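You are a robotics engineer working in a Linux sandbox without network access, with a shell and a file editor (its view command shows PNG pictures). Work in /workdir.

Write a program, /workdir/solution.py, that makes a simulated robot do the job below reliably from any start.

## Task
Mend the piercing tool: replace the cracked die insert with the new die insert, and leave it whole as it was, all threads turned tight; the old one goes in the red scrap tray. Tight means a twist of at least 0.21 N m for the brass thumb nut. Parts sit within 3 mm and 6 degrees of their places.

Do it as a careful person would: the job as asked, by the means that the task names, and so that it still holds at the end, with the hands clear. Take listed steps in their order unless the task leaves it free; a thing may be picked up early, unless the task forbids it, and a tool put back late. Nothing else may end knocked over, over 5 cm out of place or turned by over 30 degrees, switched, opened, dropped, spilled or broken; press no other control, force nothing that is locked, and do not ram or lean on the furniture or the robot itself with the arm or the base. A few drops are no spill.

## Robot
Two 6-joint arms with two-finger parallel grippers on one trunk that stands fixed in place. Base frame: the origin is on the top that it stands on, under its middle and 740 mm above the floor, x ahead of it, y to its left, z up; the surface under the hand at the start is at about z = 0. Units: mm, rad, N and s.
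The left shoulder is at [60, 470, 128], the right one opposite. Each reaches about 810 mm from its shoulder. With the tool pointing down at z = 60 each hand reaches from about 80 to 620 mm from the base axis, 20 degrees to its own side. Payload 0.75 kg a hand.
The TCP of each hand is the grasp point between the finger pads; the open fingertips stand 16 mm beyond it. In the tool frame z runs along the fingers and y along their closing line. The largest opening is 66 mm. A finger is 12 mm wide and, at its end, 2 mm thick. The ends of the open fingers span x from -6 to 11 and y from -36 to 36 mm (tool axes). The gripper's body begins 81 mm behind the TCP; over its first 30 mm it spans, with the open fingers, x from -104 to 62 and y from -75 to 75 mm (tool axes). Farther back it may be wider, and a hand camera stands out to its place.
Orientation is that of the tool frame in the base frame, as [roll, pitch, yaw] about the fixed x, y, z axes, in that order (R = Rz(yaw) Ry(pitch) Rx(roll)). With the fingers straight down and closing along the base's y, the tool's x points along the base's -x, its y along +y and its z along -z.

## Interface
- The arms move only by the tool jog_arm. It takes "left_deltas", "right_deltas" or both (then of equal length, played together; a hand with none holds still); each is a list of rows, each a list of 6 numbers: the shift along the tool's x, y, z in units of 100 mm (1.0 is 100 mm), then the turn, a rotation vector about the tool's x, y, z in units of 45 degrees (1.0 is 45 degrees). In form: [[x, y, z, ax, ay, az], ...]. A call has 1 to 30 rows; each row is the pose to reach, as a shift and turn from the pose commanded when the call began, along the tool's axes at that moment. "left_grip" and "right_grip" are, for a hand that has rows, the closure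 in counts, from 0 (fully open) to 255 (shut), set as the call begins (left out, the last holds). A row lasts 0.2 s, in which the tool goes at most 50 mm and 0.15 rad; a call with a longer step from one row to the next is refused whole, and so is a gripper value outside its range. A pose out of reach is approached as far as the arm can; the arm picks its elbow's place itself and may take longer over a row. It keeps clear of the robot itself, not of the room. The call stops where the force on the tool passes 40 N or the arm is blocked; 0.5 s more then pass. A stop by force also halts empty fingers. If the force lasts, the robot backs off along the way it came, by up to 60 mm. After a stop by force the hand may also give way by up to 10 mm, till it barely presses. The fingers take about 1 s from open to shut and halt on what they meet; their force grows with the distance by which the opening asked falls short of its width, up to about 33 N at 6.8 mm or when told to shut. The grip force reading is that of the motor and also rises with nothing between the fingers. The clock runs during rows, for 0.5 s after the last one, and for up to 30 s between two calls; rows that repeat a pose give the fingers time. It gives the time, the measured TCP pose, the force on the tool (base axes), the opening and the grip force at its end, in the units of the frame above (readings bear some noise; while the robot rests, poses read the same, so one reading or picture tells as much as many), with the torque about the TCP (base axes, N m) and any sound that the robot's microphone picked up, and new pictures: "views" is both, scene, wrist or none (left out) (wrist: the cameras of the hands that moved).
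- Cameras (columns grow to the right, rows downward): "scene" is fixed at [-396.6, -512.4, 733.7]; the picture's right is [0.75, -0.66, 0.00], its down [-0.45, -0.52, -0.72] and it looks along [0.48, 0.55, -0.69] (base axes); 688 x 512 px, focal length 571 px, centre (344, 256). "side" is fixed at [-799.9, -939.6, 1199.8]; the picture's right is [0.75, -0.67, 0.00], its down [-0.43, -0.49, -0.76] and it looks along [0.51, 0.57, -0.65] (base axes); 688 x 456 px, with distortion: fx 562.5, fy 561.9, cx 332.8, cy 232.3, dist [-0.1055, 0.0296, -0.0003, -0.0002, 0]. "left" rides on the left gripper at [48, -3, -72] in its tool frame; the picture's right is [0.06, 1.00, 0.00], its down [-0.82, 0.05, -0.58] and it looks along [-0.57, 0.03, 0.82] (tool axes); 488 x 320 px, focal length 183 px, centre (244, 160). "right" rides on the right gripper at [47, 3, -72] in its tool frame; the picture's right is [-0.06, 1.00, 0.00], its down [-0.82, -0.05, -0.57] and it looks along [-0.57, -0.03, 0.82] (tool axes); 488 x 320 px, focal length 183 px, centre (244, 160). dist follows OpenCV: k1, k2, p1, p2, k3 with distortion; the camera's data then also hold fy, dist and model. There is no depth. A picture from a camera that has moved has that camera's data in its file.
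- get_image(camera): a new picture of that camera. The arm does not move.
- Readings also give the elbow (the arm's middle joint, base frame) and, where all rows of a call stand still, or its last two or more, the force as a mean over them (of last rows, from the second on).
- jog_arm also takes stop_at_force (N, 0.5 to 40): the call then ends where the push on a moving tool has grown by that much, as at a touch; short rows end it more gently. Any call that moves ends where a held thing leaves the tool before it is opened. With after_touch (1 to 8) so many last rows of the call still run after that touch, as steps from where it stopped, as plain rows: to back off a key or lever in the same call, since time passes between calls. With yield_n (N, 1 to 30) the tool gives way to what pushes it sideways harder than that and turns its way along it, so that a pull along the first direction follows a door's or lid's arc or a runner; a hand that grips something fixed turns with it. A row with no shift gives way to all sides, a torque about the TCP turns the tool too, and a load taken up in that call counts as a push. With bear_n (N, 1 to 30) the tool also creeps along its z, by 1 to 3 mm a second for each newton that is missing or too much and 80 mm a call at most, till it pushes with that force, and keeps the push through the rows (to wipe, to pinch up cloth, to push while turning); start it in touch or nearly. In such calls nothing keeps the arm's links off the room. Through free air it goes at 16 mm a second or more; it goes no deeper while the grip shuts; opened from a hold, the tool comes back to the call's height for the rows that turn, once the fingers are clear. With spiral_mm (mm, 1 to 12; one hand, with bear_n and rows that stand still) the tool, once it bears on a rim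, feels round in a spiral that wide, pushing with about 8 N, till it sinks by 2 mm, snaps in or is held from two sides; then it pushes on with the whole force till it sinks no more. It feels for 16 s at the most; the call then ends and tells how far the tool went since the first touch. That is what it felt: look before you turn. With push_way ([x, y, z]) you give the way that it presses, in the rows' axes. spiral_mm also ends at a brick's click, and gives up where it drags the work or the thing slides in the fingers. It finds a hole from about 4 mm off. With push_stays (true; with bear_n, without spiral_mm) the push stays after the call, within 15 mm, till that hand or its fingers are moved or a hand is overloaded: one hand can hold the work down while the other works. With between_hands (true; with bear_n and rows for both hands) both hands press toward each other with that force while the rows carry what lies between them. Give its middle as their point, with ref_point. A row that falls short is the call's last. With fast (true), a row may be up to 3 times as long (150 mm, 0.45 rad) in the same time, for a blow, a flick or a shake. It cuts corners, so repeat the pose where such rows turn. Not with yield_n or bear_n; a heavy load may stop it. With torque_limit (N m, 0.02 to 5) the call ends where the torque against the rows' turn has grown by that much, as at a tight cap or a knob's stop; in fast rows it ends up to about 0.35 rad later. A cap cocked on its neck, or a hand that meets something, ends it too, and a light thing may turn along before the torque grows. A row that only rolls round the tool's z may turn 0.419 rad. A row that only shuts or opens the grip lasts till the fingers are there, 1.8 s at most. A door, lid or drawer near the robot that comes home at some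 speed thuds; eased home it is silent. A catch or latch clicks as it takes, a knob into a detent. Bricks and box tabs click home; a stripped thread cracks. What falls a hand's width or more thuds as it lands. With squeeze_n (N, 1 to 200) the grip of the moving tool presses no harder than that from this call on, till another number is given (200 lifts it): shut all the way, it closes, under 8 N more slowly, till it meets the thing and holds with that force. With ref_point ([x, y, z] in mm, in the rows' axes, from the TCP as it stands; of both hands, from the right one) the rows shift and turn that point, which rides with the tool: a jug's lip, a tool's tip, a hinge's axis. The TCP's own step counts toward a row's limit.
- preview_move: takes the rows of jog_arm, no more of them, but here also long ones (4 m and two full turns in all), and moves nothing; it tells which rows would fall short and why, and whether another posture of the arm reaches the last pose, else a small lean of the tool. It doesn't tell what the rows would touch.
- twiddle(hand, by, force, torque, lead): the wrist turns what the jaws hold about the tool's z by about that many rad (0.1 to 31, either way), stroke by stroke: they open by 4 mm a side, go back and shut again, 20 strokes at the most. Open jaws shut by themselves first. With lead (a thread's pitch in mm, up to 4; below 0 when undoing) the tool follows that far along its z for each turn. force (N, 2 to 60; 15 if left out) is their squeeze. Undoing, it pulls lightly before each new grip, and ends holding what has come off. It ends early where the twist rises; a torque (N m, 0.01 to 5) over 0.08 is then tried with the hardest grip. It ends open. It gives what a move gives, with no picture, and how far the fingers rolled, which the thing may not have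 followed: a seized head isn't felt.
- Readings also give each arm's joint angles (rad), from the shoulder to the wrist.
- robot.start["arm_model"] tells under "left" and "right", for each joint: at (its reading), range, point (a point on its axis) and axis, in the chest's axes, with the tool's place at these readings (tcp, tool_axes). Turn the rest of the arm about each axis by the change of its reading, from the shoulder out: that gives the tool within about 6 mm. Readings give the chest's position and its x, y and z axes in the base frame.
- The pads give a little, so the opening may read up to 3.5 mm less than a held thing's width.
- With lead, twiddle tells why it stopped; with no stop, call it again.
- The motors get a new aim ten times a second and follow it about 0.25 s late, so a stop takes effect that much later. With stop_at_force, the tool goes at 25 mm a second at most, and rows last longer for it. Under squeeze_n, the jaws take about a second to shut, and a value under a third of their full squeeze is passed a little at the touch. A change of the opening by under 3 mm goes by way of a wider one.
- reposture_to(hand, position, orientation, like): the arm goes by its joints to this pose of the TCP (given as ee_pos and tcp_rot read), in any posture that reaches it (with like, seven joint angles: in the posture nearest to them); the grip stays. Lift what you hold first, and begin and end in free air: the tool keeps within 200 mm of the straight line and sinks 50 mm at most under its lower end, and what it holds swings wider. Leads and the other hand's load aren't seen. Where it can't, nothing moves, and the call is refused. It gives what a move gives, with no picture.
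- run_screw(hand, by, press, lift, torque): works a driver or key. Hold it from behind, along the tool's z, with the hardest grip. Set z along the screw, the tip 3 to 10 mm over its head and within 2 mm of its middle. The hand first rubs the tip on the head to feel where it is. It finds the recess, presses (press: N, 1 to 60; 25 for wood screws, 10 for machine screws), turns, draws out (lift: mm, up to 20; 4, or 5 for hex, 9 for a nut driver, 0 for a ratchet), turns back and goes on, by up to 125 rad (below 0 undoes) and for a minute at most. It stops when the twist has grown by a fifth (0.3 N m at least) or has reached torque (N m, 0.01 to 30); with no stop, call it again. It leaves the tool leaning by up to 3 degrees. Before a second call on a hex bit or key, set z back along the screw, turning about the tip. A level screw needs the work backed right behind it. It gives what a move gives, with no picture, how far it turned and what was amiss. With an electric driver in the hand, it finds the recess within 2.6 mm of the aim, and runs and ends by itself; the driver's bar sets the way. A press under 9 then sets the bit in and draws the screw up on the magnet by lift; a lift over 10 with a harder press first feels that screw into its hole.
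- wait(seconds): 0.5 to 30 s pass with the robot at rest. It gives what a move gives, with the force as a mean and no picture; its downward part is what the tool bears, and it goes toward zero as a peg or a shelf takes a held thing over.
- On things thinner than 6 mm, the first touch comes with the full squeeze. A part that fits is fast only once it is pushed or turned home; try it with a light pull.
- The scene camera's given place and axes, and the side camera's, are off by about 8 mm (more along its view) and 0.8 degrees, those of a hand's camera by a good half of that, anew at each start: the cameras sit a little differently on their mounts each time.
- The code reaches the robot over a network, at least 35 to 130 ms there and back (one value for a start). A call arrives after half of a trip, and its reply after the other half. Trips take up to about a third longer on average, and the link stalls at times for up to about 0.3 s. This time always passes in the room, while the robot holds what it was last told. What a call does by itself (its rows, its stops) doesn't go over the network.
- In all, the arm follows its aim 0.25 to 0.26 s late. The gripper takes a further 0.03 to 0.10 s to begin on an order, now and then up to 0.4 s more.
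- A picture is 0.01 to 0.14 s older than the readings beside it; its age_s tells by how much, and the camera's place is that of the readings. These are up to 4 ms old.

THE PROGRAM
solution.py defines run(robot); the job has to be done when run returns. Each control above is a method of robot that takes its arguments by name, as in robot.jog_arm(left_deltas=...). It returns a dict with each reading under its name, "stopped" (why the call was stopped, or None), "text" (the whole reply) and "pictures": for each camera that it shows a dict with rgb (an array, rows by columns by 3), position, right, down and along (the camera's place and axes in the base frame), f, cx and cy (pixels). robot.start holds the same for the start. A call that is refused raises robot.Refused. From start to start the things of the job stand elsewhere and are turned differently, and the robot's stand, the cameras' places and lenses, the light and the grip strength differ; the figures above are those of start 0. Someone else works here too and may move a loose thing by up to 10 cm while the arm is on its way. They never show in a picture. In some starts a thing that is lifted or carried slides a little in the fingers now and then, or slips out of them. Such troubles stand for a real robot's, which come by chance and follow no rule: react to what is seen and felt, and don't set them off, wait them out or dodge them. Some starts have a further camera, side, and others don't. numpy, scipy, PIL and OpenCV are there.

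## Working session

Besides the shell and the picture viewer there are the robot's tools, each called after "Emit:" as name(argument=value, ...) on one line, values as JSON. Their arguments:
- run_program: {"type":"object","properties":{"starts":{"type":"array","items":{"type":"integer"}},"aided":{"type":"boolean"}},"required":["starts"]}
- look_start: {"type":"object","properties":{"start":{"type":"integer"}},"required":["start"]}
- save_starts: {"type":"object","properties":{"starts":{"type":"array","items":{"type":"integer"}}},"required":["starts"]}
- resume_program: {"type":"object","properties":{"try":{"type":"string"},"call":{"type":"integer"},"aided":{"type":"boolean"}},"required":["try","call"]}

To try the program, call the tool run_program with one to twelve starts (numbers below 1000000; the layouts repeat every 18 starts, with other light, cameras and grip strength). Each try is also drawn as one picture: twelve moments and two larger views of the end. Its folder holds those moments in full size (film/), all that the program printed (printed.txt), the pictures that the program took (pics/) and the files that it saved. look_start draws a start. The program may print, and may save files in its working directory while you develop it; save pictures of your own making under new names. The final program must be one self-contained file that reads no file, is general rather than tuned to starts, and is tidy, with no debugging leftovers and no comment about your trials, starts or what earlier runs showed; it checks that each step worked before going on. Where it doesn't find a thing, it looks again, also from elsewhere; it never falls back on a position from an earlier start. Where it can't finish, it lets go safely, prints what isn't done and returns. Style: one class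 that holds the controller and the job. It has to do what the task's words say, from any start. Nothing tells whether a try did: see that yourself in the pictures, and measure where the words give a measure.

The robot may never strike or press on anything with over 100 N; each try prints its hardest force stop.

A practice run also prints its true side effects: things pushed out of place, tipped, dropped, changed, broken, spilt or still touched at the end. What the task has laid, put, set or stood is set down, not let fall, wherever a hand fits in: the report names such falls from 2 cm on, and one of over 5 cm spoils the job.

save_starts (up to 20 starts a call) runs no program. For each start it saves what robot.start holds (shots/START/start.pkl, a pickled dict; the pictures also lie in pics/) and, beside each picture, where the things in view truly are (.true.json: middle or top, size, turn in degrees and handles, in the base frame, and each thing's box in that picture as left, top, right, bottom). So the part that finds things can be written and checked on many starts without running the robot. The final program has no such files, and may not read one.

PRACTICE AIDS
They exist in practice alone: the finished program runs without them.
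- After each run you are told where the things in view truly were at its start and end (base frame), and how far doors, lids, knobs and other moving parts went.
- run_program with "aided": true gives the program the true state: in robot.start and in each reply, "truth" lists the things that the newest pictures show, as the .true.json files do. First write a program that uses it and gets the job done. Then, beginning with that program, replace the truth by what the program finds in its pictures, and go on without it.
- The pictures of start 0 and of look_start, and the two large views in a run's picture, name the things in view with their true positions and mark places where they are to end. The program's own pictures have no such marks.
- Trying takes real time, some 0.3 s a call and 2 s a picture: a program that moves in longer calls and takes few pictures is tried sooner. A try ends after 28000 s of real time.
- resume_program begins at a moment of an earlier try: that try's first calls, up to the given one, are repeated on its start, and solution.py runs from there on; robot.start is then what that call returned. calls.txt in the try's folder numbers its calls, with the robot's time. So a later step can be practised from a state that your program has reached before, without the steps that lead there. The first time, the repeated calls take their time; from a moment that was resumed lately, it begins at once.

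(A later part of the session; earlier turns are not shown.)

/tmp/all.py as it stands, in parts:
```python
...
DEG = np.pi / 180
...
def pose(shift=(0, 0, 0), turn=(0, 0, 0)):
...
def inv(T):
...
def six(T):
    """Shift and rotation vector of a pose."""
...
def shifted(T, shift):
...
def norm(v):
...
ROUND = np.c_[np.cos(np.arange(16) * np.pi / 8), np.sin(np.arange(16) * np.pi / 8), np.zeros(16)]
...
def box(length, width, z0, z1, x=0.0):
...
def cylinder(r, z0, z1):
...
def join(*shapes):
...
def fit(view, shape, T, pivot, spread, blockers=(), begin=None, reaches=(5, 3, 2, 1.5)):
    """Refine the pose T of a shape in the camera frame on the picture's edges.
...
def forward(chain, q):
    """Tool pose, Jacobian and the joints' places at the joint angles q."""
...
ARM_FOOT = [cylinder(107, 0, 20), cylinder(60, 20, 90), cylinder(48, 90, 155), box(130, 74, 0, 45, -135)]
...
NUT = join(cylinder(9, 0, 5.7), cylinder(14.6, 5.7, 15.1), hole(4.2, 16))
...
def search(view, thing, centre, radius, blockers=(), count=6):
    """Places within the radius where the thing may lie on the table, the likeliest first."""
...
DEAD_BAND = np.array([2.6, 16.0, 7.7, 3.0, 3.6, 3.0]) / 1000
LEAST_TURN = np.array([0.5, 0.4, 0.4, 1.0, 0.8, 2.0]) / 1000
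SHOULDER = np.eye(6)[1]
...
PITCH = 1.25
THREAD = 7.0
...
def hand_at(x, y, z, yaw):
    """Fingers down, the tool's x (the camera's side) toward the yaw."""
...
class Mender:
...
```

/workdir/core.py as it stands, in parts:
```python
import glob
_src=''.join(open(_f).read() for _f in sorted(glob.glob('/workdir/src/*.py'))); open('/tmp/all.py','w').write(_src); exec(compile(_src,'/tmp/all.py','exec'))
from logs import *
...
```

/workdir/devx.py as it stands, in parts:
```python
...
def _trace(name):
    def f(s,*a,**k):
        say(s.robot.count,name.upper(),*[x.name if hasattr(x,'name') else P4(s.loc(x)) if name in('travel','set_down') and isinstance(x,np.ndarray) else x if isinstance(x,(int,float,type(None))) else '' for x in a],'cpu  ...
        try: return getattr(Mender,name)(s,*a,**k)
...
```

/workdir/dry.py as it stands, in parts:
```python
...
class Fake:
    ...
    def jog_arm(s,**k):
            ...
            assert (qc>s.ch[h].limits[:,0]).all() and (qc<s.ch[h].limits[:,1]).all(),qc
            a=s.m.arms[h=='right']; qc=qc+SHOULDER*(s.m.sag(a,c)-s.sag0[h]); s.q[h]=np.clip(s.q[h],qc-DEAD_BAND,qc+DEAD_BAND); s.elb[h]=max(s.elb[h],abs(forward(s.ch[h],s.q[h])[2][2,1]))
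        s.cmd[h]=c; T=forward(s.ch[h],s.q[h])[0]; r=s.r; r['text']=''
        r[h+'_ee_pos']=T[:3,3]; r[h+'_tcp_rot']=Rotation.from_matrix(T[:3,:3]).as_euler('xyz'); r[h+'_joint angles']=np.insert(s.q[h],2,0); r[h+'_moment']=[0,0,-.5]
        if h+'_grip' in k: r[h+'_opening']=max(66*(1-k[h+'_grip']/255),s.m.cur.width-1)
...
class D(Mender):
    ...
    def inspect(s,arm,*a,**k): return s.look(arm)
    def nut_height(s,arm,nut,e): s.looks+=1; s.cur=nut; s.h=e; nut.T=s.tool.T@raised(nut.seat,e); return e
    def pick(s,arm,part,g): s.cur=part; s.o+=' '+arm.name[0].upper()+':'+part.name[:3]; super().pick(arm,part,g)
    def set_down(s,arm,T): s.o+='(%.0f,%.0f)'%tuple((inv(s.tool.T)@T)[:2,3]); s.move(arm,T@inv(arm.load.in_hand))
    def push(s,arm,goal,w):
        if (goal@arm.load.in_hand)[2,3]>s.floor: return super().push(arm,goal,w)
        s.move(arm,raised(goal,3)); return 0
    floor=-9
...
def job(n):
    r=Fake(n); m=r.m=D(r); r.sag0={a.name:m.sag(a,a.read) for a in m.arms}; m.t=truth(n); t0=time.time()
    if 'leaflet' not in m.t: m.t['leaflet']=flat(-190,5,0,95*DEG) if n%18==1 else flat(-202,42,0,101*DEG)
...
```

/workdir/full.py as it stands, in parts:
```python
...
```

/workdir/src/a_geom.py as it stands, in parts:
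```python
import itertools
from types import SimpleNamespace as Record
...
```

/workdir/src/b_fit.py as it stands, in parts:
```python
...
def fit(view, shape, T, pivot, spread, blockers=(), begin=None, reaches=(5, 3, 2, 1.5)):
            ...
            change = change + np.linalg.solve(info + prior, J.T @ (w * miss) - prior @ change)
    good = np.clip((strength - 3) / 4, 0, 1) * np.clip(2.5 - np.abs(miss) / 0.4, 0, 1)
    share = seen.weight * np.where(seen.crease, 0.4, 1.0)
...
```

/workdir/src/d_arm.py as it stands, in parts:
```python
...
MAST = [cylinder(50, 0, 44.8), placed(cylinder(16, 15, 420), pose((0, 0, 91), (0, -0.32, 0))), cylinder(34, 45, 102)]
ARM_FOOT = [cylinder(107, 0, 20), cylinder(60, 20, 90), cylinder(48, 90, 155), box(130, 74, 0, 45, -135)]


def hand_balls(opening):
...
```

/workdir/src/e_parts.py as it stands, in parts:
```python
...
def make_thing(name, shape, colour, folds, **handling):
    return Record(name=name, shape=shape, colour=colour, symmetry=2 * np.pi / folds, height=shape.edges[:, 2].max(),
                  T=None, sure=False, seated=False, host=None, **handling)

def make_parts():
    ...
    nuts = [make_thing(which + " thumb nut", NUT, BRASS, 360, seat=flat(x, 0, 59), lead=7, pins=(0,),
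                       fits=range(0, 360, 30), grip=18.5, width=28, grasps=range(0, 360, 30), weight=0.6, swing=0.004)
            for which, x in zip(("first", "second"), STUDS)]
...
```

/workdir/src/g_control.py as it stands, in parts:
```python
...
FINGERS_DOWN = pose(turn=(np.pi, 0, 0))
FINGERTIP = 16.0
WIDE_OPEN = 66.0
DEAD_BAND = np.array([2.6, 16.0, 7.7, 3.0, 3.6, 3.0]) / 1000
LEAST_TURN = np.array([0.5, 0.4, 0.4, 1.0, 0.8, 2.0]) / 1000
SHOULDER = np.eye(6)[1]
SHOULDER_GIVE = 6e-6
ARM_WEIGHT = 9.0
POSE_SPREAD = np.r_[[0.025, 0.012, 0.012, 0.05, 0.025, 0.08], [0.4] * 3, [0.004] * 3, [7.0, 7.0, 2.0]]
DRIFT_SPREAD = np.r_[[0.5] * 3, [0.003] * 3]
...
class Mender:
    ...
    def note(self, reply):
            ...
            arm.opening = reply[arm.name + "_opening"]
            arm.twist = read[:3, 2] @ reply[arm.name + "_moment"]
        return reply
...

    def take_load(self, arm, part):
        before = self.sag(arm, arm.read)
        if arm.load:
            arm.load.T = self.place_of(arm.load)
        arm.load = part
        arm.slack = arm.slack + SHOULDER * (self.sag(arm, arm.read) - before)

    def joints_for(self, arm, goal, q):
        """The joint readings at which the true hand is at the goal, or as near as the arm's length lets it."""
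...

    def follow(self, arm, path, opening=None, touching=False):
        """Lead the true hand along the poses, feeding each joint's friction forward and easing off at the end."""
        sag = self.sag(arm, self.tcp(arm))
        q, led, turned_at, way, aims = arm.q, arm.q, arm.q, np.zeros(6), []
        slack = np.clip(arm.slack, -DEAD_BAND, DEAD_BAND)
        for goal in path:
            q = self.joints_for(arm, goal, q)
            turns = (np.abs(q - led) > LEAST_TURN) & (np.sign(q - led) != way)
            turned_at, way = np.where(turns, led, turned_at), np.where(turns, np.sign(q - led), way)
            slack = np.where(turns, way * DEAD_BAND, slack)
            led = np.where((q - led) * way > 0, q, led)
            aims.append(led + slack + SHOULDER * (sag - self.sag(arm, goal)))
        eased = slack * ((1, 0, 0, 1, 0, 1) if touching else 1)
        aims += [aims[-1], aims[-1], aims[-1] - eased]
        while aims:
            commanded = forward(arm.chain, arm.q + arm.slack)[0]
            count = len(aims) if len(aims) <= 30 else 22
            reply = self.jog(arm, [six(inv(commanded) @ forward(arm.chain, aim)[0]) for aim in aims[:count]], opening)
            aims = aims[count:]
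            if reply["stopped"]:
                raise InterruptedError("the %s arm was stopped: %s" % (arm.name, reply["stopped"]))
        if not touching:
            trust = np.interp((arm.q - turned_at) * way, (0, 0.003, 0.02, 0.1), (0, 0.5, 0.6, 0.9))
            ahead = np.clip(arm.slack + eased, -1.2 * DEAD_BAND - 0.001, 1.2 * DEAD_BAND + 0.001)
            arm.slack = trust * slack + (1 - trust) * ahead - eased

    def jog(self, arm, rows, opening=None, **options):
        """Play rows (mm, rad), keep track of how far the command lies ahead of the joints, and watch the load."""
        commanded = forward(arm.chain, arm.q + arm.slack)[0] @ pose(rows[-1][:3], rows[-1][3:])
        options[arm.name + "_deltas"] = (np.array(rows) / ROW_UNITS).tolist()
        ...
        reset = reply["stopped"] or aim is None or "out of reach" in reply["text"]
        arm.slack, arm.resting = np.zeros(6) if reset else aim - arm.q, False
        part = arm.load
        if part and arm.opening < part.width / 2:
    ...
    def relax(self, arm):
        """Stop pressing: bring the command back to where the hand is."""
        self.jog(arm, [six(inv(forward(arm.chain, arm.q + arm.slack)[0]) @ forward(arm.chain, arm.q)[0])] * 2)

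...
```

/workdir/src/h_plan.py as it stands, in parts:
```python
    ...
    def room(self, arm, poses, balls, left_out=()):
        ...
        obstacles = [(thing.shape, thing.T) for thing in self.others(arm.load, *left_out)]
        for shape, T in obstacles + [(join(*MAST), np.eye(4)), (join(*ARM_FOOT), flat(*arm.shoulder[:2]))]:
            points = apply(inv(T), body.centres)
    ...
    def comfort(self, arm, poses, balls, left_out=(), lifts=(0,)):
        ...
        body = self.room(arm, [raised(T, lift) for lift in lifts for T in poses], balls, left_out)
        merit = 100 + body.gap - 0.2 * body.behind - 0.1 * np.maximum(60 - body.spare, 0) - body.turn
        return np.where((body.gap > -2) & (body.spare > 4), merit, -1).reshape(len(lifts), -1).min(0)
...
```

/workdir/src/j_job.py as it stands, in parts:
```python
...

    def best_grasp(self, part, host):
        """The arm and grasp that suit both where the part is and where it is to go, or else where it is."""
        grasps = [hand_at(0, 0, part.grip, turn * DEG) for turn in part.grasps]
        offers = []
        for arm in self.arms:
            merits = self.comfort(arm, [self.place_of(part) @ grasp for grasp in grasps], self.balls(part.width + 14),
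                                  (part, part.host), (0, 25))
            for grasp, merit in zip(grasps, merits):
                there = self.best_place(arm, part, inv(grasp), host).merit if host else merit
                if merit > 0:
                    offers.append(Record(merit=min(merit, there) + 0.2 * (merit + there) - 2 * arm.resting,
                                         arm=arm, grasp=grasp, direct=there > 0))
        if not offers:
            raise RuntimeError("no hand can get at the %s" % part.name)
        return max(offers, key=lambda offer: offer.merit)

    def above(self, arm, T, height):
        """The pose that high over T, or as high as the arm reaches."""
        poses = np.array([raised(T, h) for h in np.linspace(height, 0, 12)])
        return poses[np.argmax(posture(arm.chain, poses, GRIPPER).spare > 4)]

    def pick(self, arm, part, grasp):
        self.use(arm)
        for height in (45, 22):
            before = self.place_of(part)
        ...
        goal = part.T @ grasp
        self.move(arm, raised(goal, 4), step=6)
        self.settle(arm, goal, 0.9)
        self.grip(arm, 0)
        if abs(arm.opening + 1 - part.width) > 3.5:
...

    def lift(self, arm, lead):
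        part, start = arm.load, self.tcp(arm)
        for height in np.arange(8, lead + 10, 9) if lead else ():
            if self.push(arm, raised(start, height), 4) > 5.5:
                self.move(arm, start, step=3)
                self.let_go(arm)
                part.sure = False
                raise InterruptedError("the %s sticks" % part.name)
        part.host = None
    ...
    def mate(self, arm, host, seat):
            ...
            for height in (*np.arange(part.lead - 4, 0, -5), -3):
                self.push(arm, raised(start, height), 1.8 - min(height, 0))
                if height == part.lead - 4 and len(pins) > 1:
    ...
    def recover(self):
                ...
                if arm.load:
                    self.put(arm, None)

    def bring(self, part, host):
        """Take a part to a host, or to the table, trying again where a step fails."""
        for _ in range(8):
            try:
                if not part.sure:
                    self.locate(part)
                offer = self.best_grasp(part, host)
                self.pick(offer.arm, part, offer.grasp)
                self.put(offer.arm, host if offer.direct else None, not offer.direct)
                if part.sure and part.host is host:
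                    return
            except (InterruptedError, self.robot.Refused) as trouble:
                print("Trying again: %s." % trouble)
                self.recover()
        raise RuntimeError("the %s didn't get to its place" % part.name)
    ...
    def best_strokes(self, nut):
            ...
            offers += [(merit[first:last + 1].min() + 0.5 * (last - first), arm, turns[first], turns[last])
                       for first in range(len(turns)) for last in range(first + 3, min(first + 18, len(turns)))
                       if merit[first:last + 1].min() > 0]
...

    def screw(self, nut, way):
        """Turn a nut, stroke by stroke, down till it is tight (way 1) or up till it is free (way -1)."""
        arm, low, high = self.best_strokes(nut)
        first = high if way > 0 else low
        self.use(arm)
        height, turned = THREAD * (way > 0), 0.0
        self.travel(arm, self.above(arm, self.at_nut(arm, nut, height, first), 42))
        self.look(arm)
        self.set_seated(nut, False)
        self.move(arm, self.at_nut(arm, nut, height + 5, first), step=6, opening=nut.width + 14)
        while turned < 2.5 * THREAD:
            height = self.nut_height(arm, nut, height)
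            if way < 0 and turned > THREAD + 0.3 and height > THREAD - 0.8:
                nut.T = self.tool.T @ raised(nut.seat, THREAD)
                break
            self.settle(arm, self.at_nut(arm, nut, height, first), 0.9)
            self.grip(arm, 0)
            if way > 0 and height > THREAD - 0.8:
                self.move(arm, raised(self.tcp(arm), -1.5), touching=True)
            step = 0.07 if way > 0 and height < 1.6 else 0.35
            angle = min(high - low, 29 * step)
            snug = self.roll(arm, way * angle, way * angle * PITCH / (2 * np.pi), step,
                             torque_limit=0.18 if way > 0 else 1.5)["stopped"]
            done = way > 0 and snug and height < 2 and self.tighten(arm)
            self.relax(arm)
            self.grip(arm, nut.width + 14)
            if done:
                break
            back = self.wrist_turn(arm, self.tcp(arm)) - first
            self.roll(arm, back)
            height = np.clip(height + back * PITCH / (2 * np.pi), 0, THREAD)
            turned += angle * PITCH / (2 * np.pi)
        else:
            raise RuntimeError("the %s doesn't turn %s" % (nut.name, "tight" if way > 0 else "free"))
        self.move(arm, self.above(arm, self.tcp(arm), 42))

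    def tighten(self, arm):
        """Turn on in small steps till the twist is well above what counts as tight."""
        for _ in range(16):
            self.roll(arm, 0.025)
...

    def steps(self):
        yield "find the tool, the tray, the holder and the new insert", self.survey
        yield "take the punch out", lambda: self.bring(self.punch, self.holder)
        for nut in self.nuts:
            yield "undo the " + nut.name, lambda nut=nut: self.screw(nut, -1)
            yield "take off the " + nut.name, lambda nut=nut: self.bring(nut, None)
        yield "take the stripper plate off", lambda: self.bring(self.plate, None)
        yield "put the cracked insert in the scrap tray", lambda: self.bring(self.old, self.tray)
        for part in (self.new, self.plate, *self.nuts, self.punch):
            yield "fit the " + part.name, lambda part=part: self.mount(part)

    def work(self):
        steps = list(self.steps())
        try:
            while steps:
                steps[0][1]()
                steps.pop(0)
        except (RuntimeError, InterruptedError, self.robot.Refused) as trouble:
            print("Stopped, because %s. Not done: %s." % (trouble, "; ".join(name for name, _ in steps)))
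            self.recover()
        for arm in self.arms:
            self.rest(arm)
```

View /workdir/v/a.png

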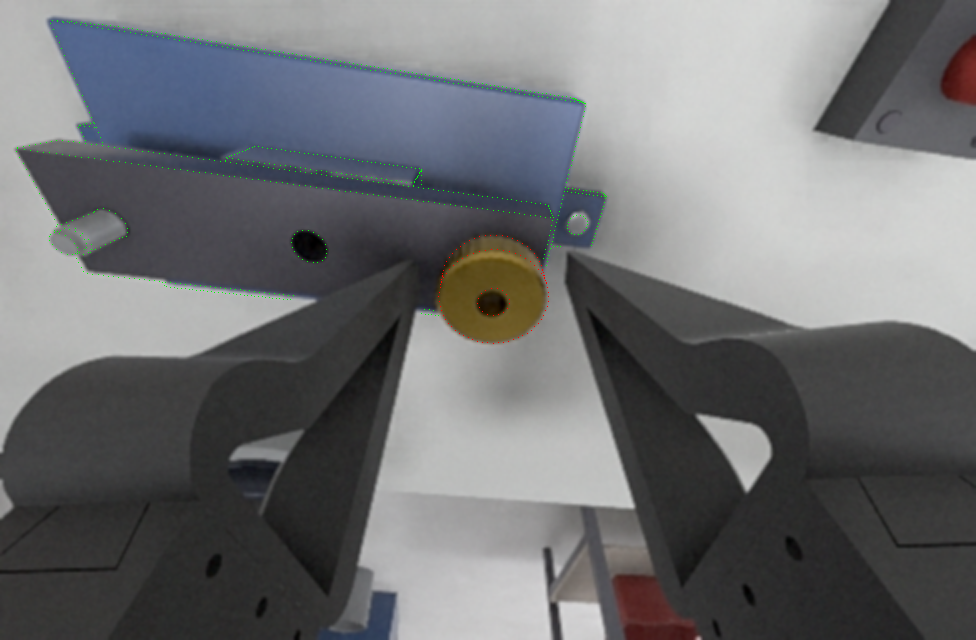

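```bash
cd /workdir; for s in 0 16 17; do grep " roll " runs/016_start$s/dev.txt | head -60 | awk '{printf "%s:%s ",$3,$(NF-2)} END{print "\n"}'; done; grep -n "TIGHTEN" -B2 -A16 runs/016_start17/dev.txt | head -40 | grep roll | awk '{printf "%s %s o%s | ",$(NF-4),$(NF-2),$NF} END{print ""}'
```

```text
-4.45:0.08 4.45:0.02 -4.45:-0.00 4.45:-0.05 -4.45:-0.02 4.45:-0.00 -4.45:0.03 4.46:-0.05 -4.45:-0.00 4.45:0.01 -4.45:0.06 4.44:0.04 -4.45:-0.00 4.44:0.03 -4.45:-0.02 4.44:-0.01 -4.45:0.02 4.45:0.02 -4.45:0.03 4.44:-0.02 -4.45:-0.05 4.44:0.03 -4.45:0.02 4.44:0.00 -4.45:0.03 4.44:-0.05 -4.45:0.02 4.44:-0.02 -4.45:0.05 4.44:-0.03 -4.45:0.04 4.44:0.03 -4.45:0.07 4.44:-0.02 -4.45:-0.06 4.45:0.03 

-4.45:0.06 4.44:-0.04 -4.45:0.06 4.44:-0.02 -4.45:0.02 4.44:-0.03 -4.45:0.10 4.45:-0.01 -4.45:0.06 4.44:-0.05 -4.45:0.01 4.44:-0.03 -4.45:0.05 4.44:-0.00 -4.45:0.05 4.44:-0.02 -4.45:-0.01 4.44:0.01 -4.45:0.04 4.43:-0.05 -4.45:0.02 4.44:0.00 -4.45:0.05 4.45:0.01 -4.45:0.00 4.44:-0.02 -4.45:0.04 4.44:-0.02 -4.45:0.04 4.44:-0.00 -4.45:0.06 4.44:-0.00 -4.45:0.10 4.44:-0.01 -4.45:-0.00 4.44:-0.04 

-4.45:0.07 4.44:-0.03 -4.45:0.04 4.44:0.04 -4.45:-0.04 4.44:0.01 -4.45:0.08 4.43:0.04 -4.45:0.10 4.44:0.07 -4.45:0.06 4.44:0.03 -4.45:0.07 4.44:-0.03 -4.45:0.01 4.44:-0.04 -4.45:0.08 4.45:-0.05 -4.45:0.07 4.44:-0.01 -4.45:0.05 4.44:0.01 -4.45:0.07 4.44:0.03 -4.45:-0.02 4.44:-0.03 -4.45:0.07 4.44:-0.04 -4.45:0.03 4.44:-0.01 -4.45:0.08 4.45:-0.03 -4.45:0.06 4.45:0.03 -4.45:-0.02 4.45:-0.02 4.45:-0.02 -4.46:-0.00 4.45:-0.08 -4.45:-0.04 4.45:0.02 -4.44:-0.03 4.45:-0.06 -4.45:0.04 4.45:-0.02 -4.43:0.04 4.45:-0.03 -4.44:0.06 4.45:-0.01 -4.44:-0.01 4.45:0.02 -4.43:-0.07 2.03:-0.03 -2.02:-0.02 2.03:0.25 0.03:-0.07 0.03:-0.32 0.03:-0.38 0.03:-0.39 0.03:-0.46 

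-131.2) 0.25 o28.9 | -131.0) -0.07 o28.9 | -131.2) -0.32 o28.9 | -132.7) -0.38 o28.9 | -133.7) -0.39 o29.0 | -134.8) -0.46 o29.0 | -136.5) -0.46 o29.0 | -138.2) -0.31 o29.0 | -139.8) -0.26 o29.0 | -141.2) -0.29 o29.0 | -142.9) -0.23 o29.0 | -144.5) -0.25 o28.9 | -146.0) -0.19 o28.9 | -147.5) -0.18 o28.9 | -148.8) -0.17 o28.7 | -151.2) 0.04 o28.2 | -152.6) 0.00 o27.9 | -78.3) 0.02 o27.2 | -78.3) -0.34 o27.0 | -78.4) -0.57 o27.0 | -79.7) -0.67 o27.0 | -81.2) -0.63 o27.0 | -82.5) -0.66 o27.2 | -83.9) -0.64 o27.3 | -85.3) -0.65 o27.6 | -86.8) -0.60 o27.7 | -88.4) -0.59 o27.8 | -89.9) -0.62 o27.9 | -91.4) -0.54 o28.1 | -92.9) -0.53 o28.2 | -94.6) -0.50 o28.3 | -96.3) -0.48 o28.3 | -97.4) -0.47 o28.3 | -99.1) -0.42 o28.5 | 
```

```bash
cd /workdir; cp -r src src_016; cat > ed.py <<'E'
def sub(f,*pairs):
    f=__import__('glob').glob('/workdir/src/'+f+'_*.py')[0] if len(f)==1 else '/workdir/'+f
    s=open(f).read()
    for a,b in zip(pairs[::2],pairs[1::2]):
        assert s.count(a)==1,(s.count(a),a); s=s.replace(a,b)
    open(f,'w').write(s)
def defn(f,name,new):
    """replace a whole function or method"""
    import re,glob
    f=glob.glob('/workdir/src/'+f+'_*.py')[0]; s=open(f).read()
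    m=re.search(r'^( *)def '+name+r'\(.*\n(?:(?:\1 .*)?\n)*',s,re.M); assert m,name
    tail=m[0][len(m[0].rstrip('\n')):]
    open(f,'w').write(s[:m.start()]+(new.strip('\n')+tail if new else '')+s[m.end():])
E
python3 - <<'E'
from ed import *
sub('b','''np.clip(2.5 - np.abs(miss) / 0.4, 0, 1)''','''np.clip(2.5 - np.abs(miss) / np.hypot(0.35, 0.25 * view.f / at[:, 2]), 0, 1)''')
sub('d','''box(130, 74, 0, 45, -135)]
''','''box(130, 74, 0, 45, -135)]
FOOT_BERTH = join(*ARM_FOOT, cylinder(85, 20, 165))
''')
sub('g','''DEAD_BAND = np.array([2.6, 16.0, 7.7, 3.0, 3.6, 3.0]) / 1000''','''DEAD_BAND = np.array([2.4, 1.5, 1.5, 3.0, 3.3, 3.0]) / 1000''',
'''SHOULDER = np.eye(6)[1]
SHOULDER_GIVE = 6e-6
ARM_WEIGHT = 9.0
''','''JOINT_GIVE = np.array([0, 4.0, 2.0, 0, 0, 0]) / 1e6
ARM_WEIGHT = 10.5
''',
'arm.twist = read[:3, 2]','arm.twist = -read[:3, 2]')
defn('g','sag','''
    def give(self, arm, q):
        """The angles by which the joints sag under the arm and its load, and within which friction holds them."""
        lever, load = -forward(arm.chain, q)[1][2] * JOINT_GIVE, arm.load.weight if arm.load else 0
        return Record(sag=lever * (ARM_WEIGHT + load), band=DEAD_BAND + np.abs(lever) * (ARM_WEIGHT + 0.3 * load))

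    def commanded(self, arm):
        return forward(arm.chain, arm.q + arm.slack - self.give(arm, arm.q).sag)[0]
''')
defn('g','take_load','''
    def take_load(self, arm, part):
        before = self.give(arm, arm.q).sag
        if arm.load:
            arm.load.T = self.place_of(arm.load)
        arm.load = part
        arm.slack = arm.slack + self.give(arm, arm.q).sag - before
''')
defn('g','follow','''
    def follow(self, arm, path, opening=None, touching=False):
        """Lead the true hand along the poses, feeding each joint's friction forward and easing off at the end."""
        q, led, turned_at, way, aims = arm.q, arm.q, arm.q, np.zeros(6), []
        give = self.give(arm, q)
        slack = np.clip(arm.slack, -give.band, give.band)
        for goal in path:
            q = self.joints_for(arm, goal, q)
            give = self.give(arm, q)
            turns = (np.abs(q - led) > LEAST_TURN) & (np.sign(q - led) != way)
            turned_at, way = np.where(turns, led, turned_at), np.where(turns, np.sign(q - led), way)
            slack = np.where(way != 0, way * give.band, slack)
            led = np.where((q - led) * way > 0, q, led)
            aims.append(led + slack - give.sag)
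        eased = slack * ((1, 0, 0, 1, 0, 1) if touching else 1)
        aims += [aims[-1]] * 3 + [aims[-1] - eased]
        while aims:
            back, count = inv(self.commanded(arm)), len(aims) if len(aims) <= 30 else 22
            reply = self.jog(arm, [six(back @ forward(arm.chain, aim)[0]) for aim in aims[:count]], opening)
            aims = aims[count:]
            if reply["stopped"]:
                raise InterruptedError("the %s arm was stopped: %s" % (arm.name, reply["stopped"]))
        if not touching:
            trust = np.interp((arm.q - turned_at) * way, (0, 0.003, 0.02, 0.1), (0, 0.4, 0.5, 0.7))
            ahead = np.clip(arm.slack + eased, -1.2 * give.band - 0.002, 1.2 * give.band + 0.002)
            arm.slack = trust * slack + (1 - trust) * ahead - eased
''')
sub('g','''forward(arm.chain, arm.q + arm.slack)[0] @ pose(rows''','''self.commanded(arm) @ pose(rows''',
'''        arm.slack, arm.resting = np.zeros(6) if reset else aim - arm.q, False
''','''        arm.slack = np.zeros(6) if reset else aim - arm.q + self.give(arm, arm.q).sag
        arm.resting = False
''','''six(inv(forward(arm.chain, arm.q + arm.slack)[0]) @''','''six(inv(self.commanded(arm)) @''')
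defn('g','push','''
    def push(self, arm, goal, way, within):
        """Go up (way 1) or down (-1) to a goal that may lie beyond a touch, and wiggle where the hand sticks.

        Returns by how much it falls short."""
        self.move(arm, goal, step=2, touching=True)
        if way * (goal - self.tcp(arm))[2, 3] > within:
            self.follow(arm, [shifted(goal, 1.4 * side) for side in ROUND] + [goal], touching=True)
        return way * (goal - self.tcp(arm))[2, 3]
''')
sub('h','(join(*ARM_FOOT), flat','(FOOT_BERTH, flat')
defn('j','best_grasp','''
    def best_grasp(self, part, host):
        """The arm and grasp that suit both where the part is and where it is to go, or else where it is."""
        leans = (0,) if part.host else (0, -15, 15, -30, 30)
        offers = []
        for arm, turn in itertools.product(self.arms, part.grasps):
            plumb = hand_at(0, 0, part.grip, turn * DEG)
            grasps = [plumb @ pose(PAD, (0, lean * DEG, 0)) @ pose(-PAD) for lean in leans]
            merits = self.comfort(arm, [self.place_of(part) @ grasp for grasp in grasps], self.balls(part.width + 14),
                                  (part, part.host), (0, 25))
            there = self.best_place(arm, part, inv(plumb), host).merit if host and merits.max() > 0 else 1
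            offers += [Record(merit=merit + there - 2 * arm.resting - 4 * abs(lean) ** 0.4
                              - 15 * part.failures.count((arm.name, turn, lean)),
                              arm=arm, grasp=grasp, key=(arm.name, turn, lean), direct=there > 0 and not lean)
                       for lean, grasp, merit in zip(leans, grasps, merits) if merit > 0]
        if not offers:
            raise RuntimeError("no hand can get at the %s" % part.name)
        return max(offers, key=lambda offer: offer.merit)
''')
sub('g','FINGERTIP = 16.0\n','PAD = np.array([4.0, 0.0, 9.0])\n')
sub('e','host=None, **handling','host=None, failures=[], **handling',"weight=0.6, swing=0.004)","weight=0.6, swing=0.004,\n                       rise=0.0)")
sub('j','''    def pick(self, arm, part, grasp):
        self.use(arm)
''','''    def pick(self, part, offer):
        arm, grasp = offer.arm, offer.grasp
        self.use(arm)
''','''        self.move(arm, raised(goal, 4), step=6)
        self.settle(arm, goal, 0.9)
''','''        part.failures.append(offer.key)
        self.move(arm, raised(goal, 4), step=6)
        self.settle(arm, goal, 0.9)
        if norm((goal - self.tcp(arm))[:3, 3]) > 4:
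            raise InterruptedError("the hand doesn't get down to the %s" % part.name)
''','''else 0)

    def lift(''','''else 0)
        part.failures.clear()

    def lift(''',
'''            if self.push(arm, raised(start, height), 4) > 5.5:
                self.move(arm, start, step=3)
                self.let_go(arm)
                part.sure = False
''','''            if self.push(arm, raised(start, height), 1, 4.5) > 7.5:
                self.push(arm, start, -1, 2)
                self.let_go(arm)
''','''self.push(arm, raised(start, height), 1.8 -''','''self.push(arm, raised(start, height), -1, 1.8 -''',
'''                    self.put(arm, None)
''','''                    self.put(arm, self.holder if arm.load is self.punch else None)
''')
defn('j','bring','''
    def bring(self, part, host):
        """Take a part to a host, or to the table; if no grasp will do for both ends, by way of the table."""
        for _ in range(3):
            if not part.sure:
                self.locate(part)
            offer = self.best_grasp(part, host)
            self.pick(part, offer)
            self.put(offer.arm, host if offer.direct else None, not offer.direct)
            if part.sure and part.host is host:
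                self.set_seated(part, host is self.tool and part.shape is not NUT)
                return
        raise InterruptedError("the %s didn't get to its place" % part.name)
''')
defn('j','mount','')
sub('j','range(first + 3, min','range(first + 6, min')
defn('j','nut_height','''
    def gauge_nut(self, arm, nut):
        """Correct how far a nut has risen above its seat by what the open hand's camera sees."""
        nut.T = self.tool.T @ raised(nut.seat, nut.rise)
        view = self.look(arm)
        T = inv(view.T) @ nut.T
        found = fit(view, NUT, T, T, (0.2, 0.2, 3, 0.002, 0.002, 0.002), self.blockers(view, nut))
        view.measured = found
        nut.rise += found.change[2] * (found.score > 0.6)
''')
defn('j','screw','''
    def screw(self, nut, way):
        """Turn a nut, stroke by stroke, down till it is tight (way 1) or up till it is free (way -1)."""
        arm, low, high = self.best_strokes(nut)
        first, turned = high if way > 0 else low, 0.0
        self.use(arm)
        self.travel(arm, self.above(arm, self.at_nut(arm, nut, nut.rise, first), 42))
        self.look(arm)
        self.set_seated(nut, False)
        self.move(arm, self.at_nut(arm, nut, nut.rise + 5, first), step=6, opening=nut.width + 14)
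        while turned < 2.5 * THREAD:
            self.gauge_nut(arm, nut)
            if way < 0 and turned > THREAD + 0.3 and nut.rise > THREAD - 0.8:
                nut.rise, nut.T = THREAD, self.tool.T @ raised(nut.seat, THREAD)
                break
            self.settle(arm, self.at_nut(arm, nut, nut.rise, first), 0.9)
            self.grip(arm, 0)
            if way > 0 and nut.rise > THREAD - 0.8:
                self.move(arm, raised(self.tcp(arm), -1.5), touching=True)
            step, angle = (0.07, min(high - low - 0.8, 2)) if way > 0 and nut.rise < 1.6 else (0.35, high - low)
            snug = self.roll(arm, way * angle, way * angle * PITCH / (2 * np.pi), step,
                             torque_limit=0.18 if way > 0 else 1.5)["stopped"]
            self.set_seated(nut, way > 0 and snug and nut.rise < 2 and self.tighten(arm))
            self.relax(arm)
            self.grip(arm, nut.width + 14)
            if nut.seated:
                break
            back = self.wrist_turn(arm, self.tcp(arm)) - first
            self.roll(arm, back)
            nut.rise = np.clip(nut.rise + back * PITCH / (2 * np.pi), 0, THREAD)
            turned += angle * PITCH / (2 * np.pi)
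        else:
            raise RuntimeError("the %s doesn't turn %s" % (nut.name, "tight" if way > 0 else "free"))
        self.move(arm, self.above(arm, self.tcp(arm), 42))
''')
sub('j','for _ in range(16):','for _ in range(32):')
defn('j','steps','''
    def steps(self):
        yield "find the tool, the tray, the holder and the new insert", self.survey
        yield "take the punch out", self.bring, self.punch, self.holder
        for nut in self.nuts:
            yield "undo the " + nut.name, self.screw, nut, -1
            yield "take off the " + nut.name, self.bring, nut, None
        yield "take the stripper plate off", self.bring, self.plate, None
        yield "put the cracked insert in the scrap tray", self.bring, self.old, self.tray
        for part in (self.new, self.plate, *self.nuts, self.punch):
            yield "fit the " + part.name, self.bring, part, self.tool
            if part.shape is NUT:
                yield "tighten the " + part.name, self.screw, part, 1
        yield "draw the hands back", self.withdraw

    def withdraw(self):
        for arm in self.arms:
            self.rest(arm)

    def persist(self, step, *arguments):
        """Do a step; where it fails, put things right and try it again."""
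        for attempt in range(8):
            try:
                if attempt:
                    self.recover()
                return step(*arguments)
            except (InterruptedError, self.robot.Refused) as trouble:
                print("Trying again: %s." % trouble)
        raise RuntimeError("a step keeps failing")
''')
defn('j','work','''
    def work(self):
        steps = list(self.steps())
        try:
            while steps:
                self.persist(*steps[0][1:])
                steps.pop(0)
        except RuntimeError as trouble:
            print("Stopped, because %s. Not done: %s." % (trouble, "; ".join(step[0] for step in steps)))
            for step in (self.recover, self.withdraw):
                with contextlib.suppress(RuntimeError):
                    self.persist(step)
''')
sub('a','import itertools','import contextlib\nimport itertools')
sub('devx.py','''    def nut_height(s,arm,nut,e):
        h=super().nut_height(arm,nut,e); f''','''    def gauge_nut(s,arm,nut):
        e=nut.rise; super().gauge_nut(arm,nut); h=nut.rise; f''',"x.name if hasattr(x,'name') else","x.name if hasattr(x,'name') else x.key if hasattr(x,'key') else")
sub('dry.py',"qc=qc+SHOULDER*(s.m.sag(a,c)-s.sag0[h]); s.q[h]=np.clip(s.q[h],qc-DEAD_BAND,qc+DEAD_BAND)","g=s.m.give(a,qc); qc=qc+g.sag; s.q[h]=np.clip(s.q[h],qc-g.band,qc+g.band)",
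"r.sag0={a.name:m.sag(a,a.read) for a in m.arms}","r.cmd={a.name:m.commanded(a) for a in m.arms}","[0,0,-.5]","[0,0,.5]",
"def nut_height(s,arm,nut,e): s.looks+=1; s.cur=nut; s.h=e; nut.T=s.tool.T@raised(nut.seat,e); return e","def gauge_nut(s,arm,nut): s.looks+=1; s.cur=nut; s.h=nut.rise; nut.T=s.tool.T@raised(nut.seat,s.h)",
"def pick(s,arm,part,g): s.cur=part; s.o+=' '+arm.name[0].upper()+':'+part.name[:3]; super().pick(arm,part,g)","def pick(s,part,o): s.cur=part; s.o+=' '+o.arm.name[0].upper()+':'+part.name[:3]+('/%d'%o.key[2] if o.key[2] else ''); super().pick(part,o)",
"def push(s,arm,goal,w):","def push(s,arm,goal,*w):","push(arm,goal,w)\n","push(arm,goal,*w)\n")
E
OMP_NUM_THREADS=1 python3 dry.py
```

```text
 0 calls 398 rows 3255 looks 116 gap 13 7 elb 486 518 16s R:pun L:fir(-75,90) R:sec(150,-45) R:str(25,105) L:cra(-240,0) R:new/15(125,60) R:new R:str L:fir R:sec R:pun
 1 calls 479 rows 3337 looks 130 gap 8 19 elb 519 491 15s L:pun L:fir(-50,-120) L:sec(100,90) L:str(25,-135) R:cra(-240,-0) L:new L:str L:fir L:sec L:punmultiprocessing.pool.RemoteTraceback: 
"""
Traceback (most recent call last):
  File "/workdir/dry.py", line 49, in job
    m.work(); return '%2d calls %d rows %d looks %d gap %.0f %.0f elb %.0f %.0f %.0fs'%(n,r.calls,r.rows,m.looks,m.gap,m.lgap,*r.elb.values(),time.time()-t0)+m.o
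    ~~~~~~^^
  File "/tmp/all.py", line 1380, in work
    self.persist(*steps[0][1:])
    ~~~~~~~~~~~~^^^^^^^^^^^^^^^
  File "/tmp/all.py", line 1371, in persist
    return step(*arguments)
  File "/tmp/all.py", line 1269, in bring
    self.put(offer.arm, host if offer.direct else None, not offer.direct)
    ~~~~~~~~^^^^^^^^^^^^^^^^^^^^^^^^^^^^^^^^^^^^^^^^^^^^^^^^^^^^^^^^^^^^^
  File "/tmp/all.py", line 1187, in put
    self.travel(arm, self.above(arm, place.T @ inv(part.in_hand), place.lead + 22 if place.lead else 42))
    ~~~~~~~~~~~^^^^^^^^^^^^^^^^^^^^^^^^^^^^^^^^^^^^^^^^^^^^^^^^^^^^^^^^^^^^^^^^^^^^^^^^^^^^^^^^^^^^^^^^^^
  File "/tmp/all.py", line 876, in travel
    self.move(arm, *best.way, goal, step=12 if best.body.behind.max() > 5 else 30,
    ~~~~~~~~~^^^^^^^^^^^^^^^^^^^^^^^^^^^^^^^^^^^^^^^^^^^^^^^^^^^^^^^^^^^^^^^^^^^^^
  File "/workdir/dry.py", line 39, in move
    super().move(arm,*g,**k)
    ~~~~~~~~~~~~^^^^^^^^^^^^
  File "/tmp/all.py", line 792, in move
    self.follow(arm, self.path(arm, [self.tcp(arm), *goals], step)[1:], **options)
    ~~~~~~~~~~~^^^^^^^^^^^^^^^^^^^^^^^^^^^^^^^^^^^^^^^^^^^^^^^^^^^^^^^^^^^^^^^^^^^
  File "/tmp/all.py", line 764, in follow
    reply = self.jog(arm, [six(back @ forward(arm.chain, aim)[0]) for aim in aims[:count]], opening)
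  File "/tmp/all.py", line 779, in jog
    reply = self.note(self.robot.jog_arm(**options))
                      ~~~~~~~~~~~~~~~~~~^^^^^^^^^^^
  File "/workdir/dry.py", line 13, in jog_arm
    assert norm(d[:3])<50 and (norm(d[3:])<.15 or norm(d[3:5])<1e-6 and abs(d[5])<.419),d
           ^^^^^^^^^^^^^^^^^^^^^^^^^^^^^^^^^^^^^^^^^^^^^^^^^^^^^^^^^^^^^^^^^^^^^^^^^^^^
AssertionError: [ 3.68  0.23 56.37 -0.    0.05 -0.  ]
"""

The above exception was the direct cause of the following exception:

Traceback (most recent call last):
  File "/workdir/dry.py", line 52, in <module>
    for o in (Pool(2).imap if len(N)>1 else map)(job,N): print(o)
             ~~~~~~~~~~~~~~~~~~~~~~~~~~~~~~~~~~~^^^^^^^
AssertionError: [ 3.68  0.23 56.37 -0.    0.05 -0.  ]
```

```bash
cd /workdir; python3 - <<'E'
from ed import *
sub('g','''        q, led, turned_at, way, aims = arm.q, arm.q, arm.q, np.zeros(6), []
        give = self.give(arm, q)
        slack = np.clip(arm.slack, -give.band, give.band)
''','''        q, led, turned_at, way = arm.q, arm.q, arm.q, np.zeros(6)
        give = self.give(arm, q)
        slack, aims = np.clip(arm.slack, -give.band, give.band), [q + arm.slack - give.sag]
''','''            aims.append(led + slack - give.sag)
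''','''            aims.extend(np.linspace(aims[-1], led + slack - give.sag, 2 + turns[1])[1:])
''','''        aims += [aims[-1]] * 3 + [aims[-1] - eased]
''','''        aims = aims[1:] + [aims[-1]] * 3 + [aims[-1] - eased]
''')
E
OMP_NUM_THREADS=1 python3 dry.py 2>&1 | cut -c1-200; ./mk.sh full.py
```

```text
 0 calls 399 rows 3471 looks 116 gap 13 7 elb 486 518 13s R:pun L:fir(-75,90) R:sec(150,-45) R:str(25,105) L:cra(-240,0) R:new/15(125,60) R:new R:str L:fir R:sec R:pun
 1 calls 480 rows 3527 looks 130 gap 8 19 elb 519 491 14s L:pun L:fir(-50,-120) L:sec(100,90) L:str(25,-135) R:cra(-240,-0) L:new L:str L:fir L:sec L:pun
 2 calls 387 rows 3392 looks 111 gap 15 13 elb 484 491 15s R:pun L:fir(-75,90) R:sec(100,105) R:str(-125,-90) L:cra(-280,0) R:new R:str R:fir R:sec R:pun
 3 calls 389 rows 3457 looks 111 gap 14 10 elb 492 542 14s R:pun L:fir(-75,90) R:sec(150,-45) R:str(50,120) L:cra(-240,0) R:new R:str L:fir R:sec R:pun
 4 calls 394 rows 3417 looks 116 gap 13 3 elb 486 504 12s R:pun L:fir(-125,90) R:sec(150,-45) R:str(50,120) L:cra(-240,0) R:new/30(-75,105) L:new L:str L:fir R:sec R:pun
 5 calls 387 rows 3357 looks 111 gap 14 13 elb 484 491 12s R:pun L:fir(-100,105) R:sec(100,90) R:str(-125,-90) L:cra(-280,0) R:new R:str L:fir R:sec R:pun
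 6 calls 385 rows 3367 looks 111 gap 14 17 elb 488 492 12s R:pun L:fir(-75,90) R:sec(150,-45) R:str(50,135) L:cra(-240,0) R:new R:str L:fir R:sec R:pun
 7 calls 388 rows 3448 looks 111 gap 13 8 elb 486 516 15s R:pun L:fir(-100,105) R:sec(150,-45) R:str(150,-120) L:cra(-240,0) R:new R:str L:fir R:sec R:pun
 8 calls 402 rows 3528 looks 116 gap 13 9 elb 487 520 12s R:pun L:fir(-150,-105) R:sec(150,-45) R:str(50,90) L:cra(-240,0) R:new/-15(-125,-45) L:new L:str L:fir R:sec R:pun
 9 calls 384 rows 3303 looks 111 gap 14 7 elb 492 493 16s R:pun L:fir(-125,-90) R:sec(150,-60) R:str(75,105) L:cra(-280,0) R:new R:str R:fir R:sec R:pun
10 calls 383 rows 3286 looks 111 gap 15 22 elb 485 493 12s R:pun L:fir(-75,90) R:sec(150,-60) R:str(100,-120) L:cra(-280,0) R:new R:str R:fir R:sec R:pun
11 calls 383 rows 3267 looks 111 gap 13 15 elb 493 491 13s R:pun L:fir(-125,-90) R:sec(150,-60) R:str(100,-105) L:cra(-280,0) R:new R:str L:fir R:sec R:pun
12 calls 394 rows 3455 looks 111 gap 13 8 elb 486 486 18s R:pun L:fir(-100,105) R:sec(150,-45) R:str(0,90) L:cra(-240,0) R:new R:str L:fir R:sec R:pun
13 calls 388 rows 3392 looks 111 gap 14 20 elb 484 479 12s R:pun L:fir(-100,105) R:sec(100,90) R:str(100,-135) L:cra(-280,0) R:new R:str L:fir R:sec R:pun
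14 calls 383 rows 3261 looks 111 gap 13 3 elb 493 479 14s R:pun L:fir(-125,-90) R:sec(125,-60) R:str(50,90) L:cra(-280,0) R:new R:str L:fir R:sec R:pun
15 calls 479 rows 3498 looks 130 gap 10 19 elb 519 491 13s L:pun L:fir(-50,-120) L:sec(75,-90) L:str(125,135) R:cra(-240,-0) L:new L:str L:fir L:sec L:pun
16 calls 388 rows 3344 looks 111 gap 8 8 elb 467 467 16s L:pun R:fir(-125,-90) L:sec(100,-90) L:str(150,-135) R:cra(-240,0) L:new L:str R:fir L:sec L:pun
17 calls 387 rows 3342 looks 111 gap 15 6 elb 484 474 15s R:pun L:fir(-100,105) R:sec(100,90) R:str(0,120) L:cra(-280,0) R:new R:str L:fir R:sec R:pun
```

```bash
cd /workdir; python3 - <<'E'
from ed import *
sub('h','0.2 * body.behind','0.4 * body.behind')
E
./mk.sh full.py
```

```text
(no output)
```

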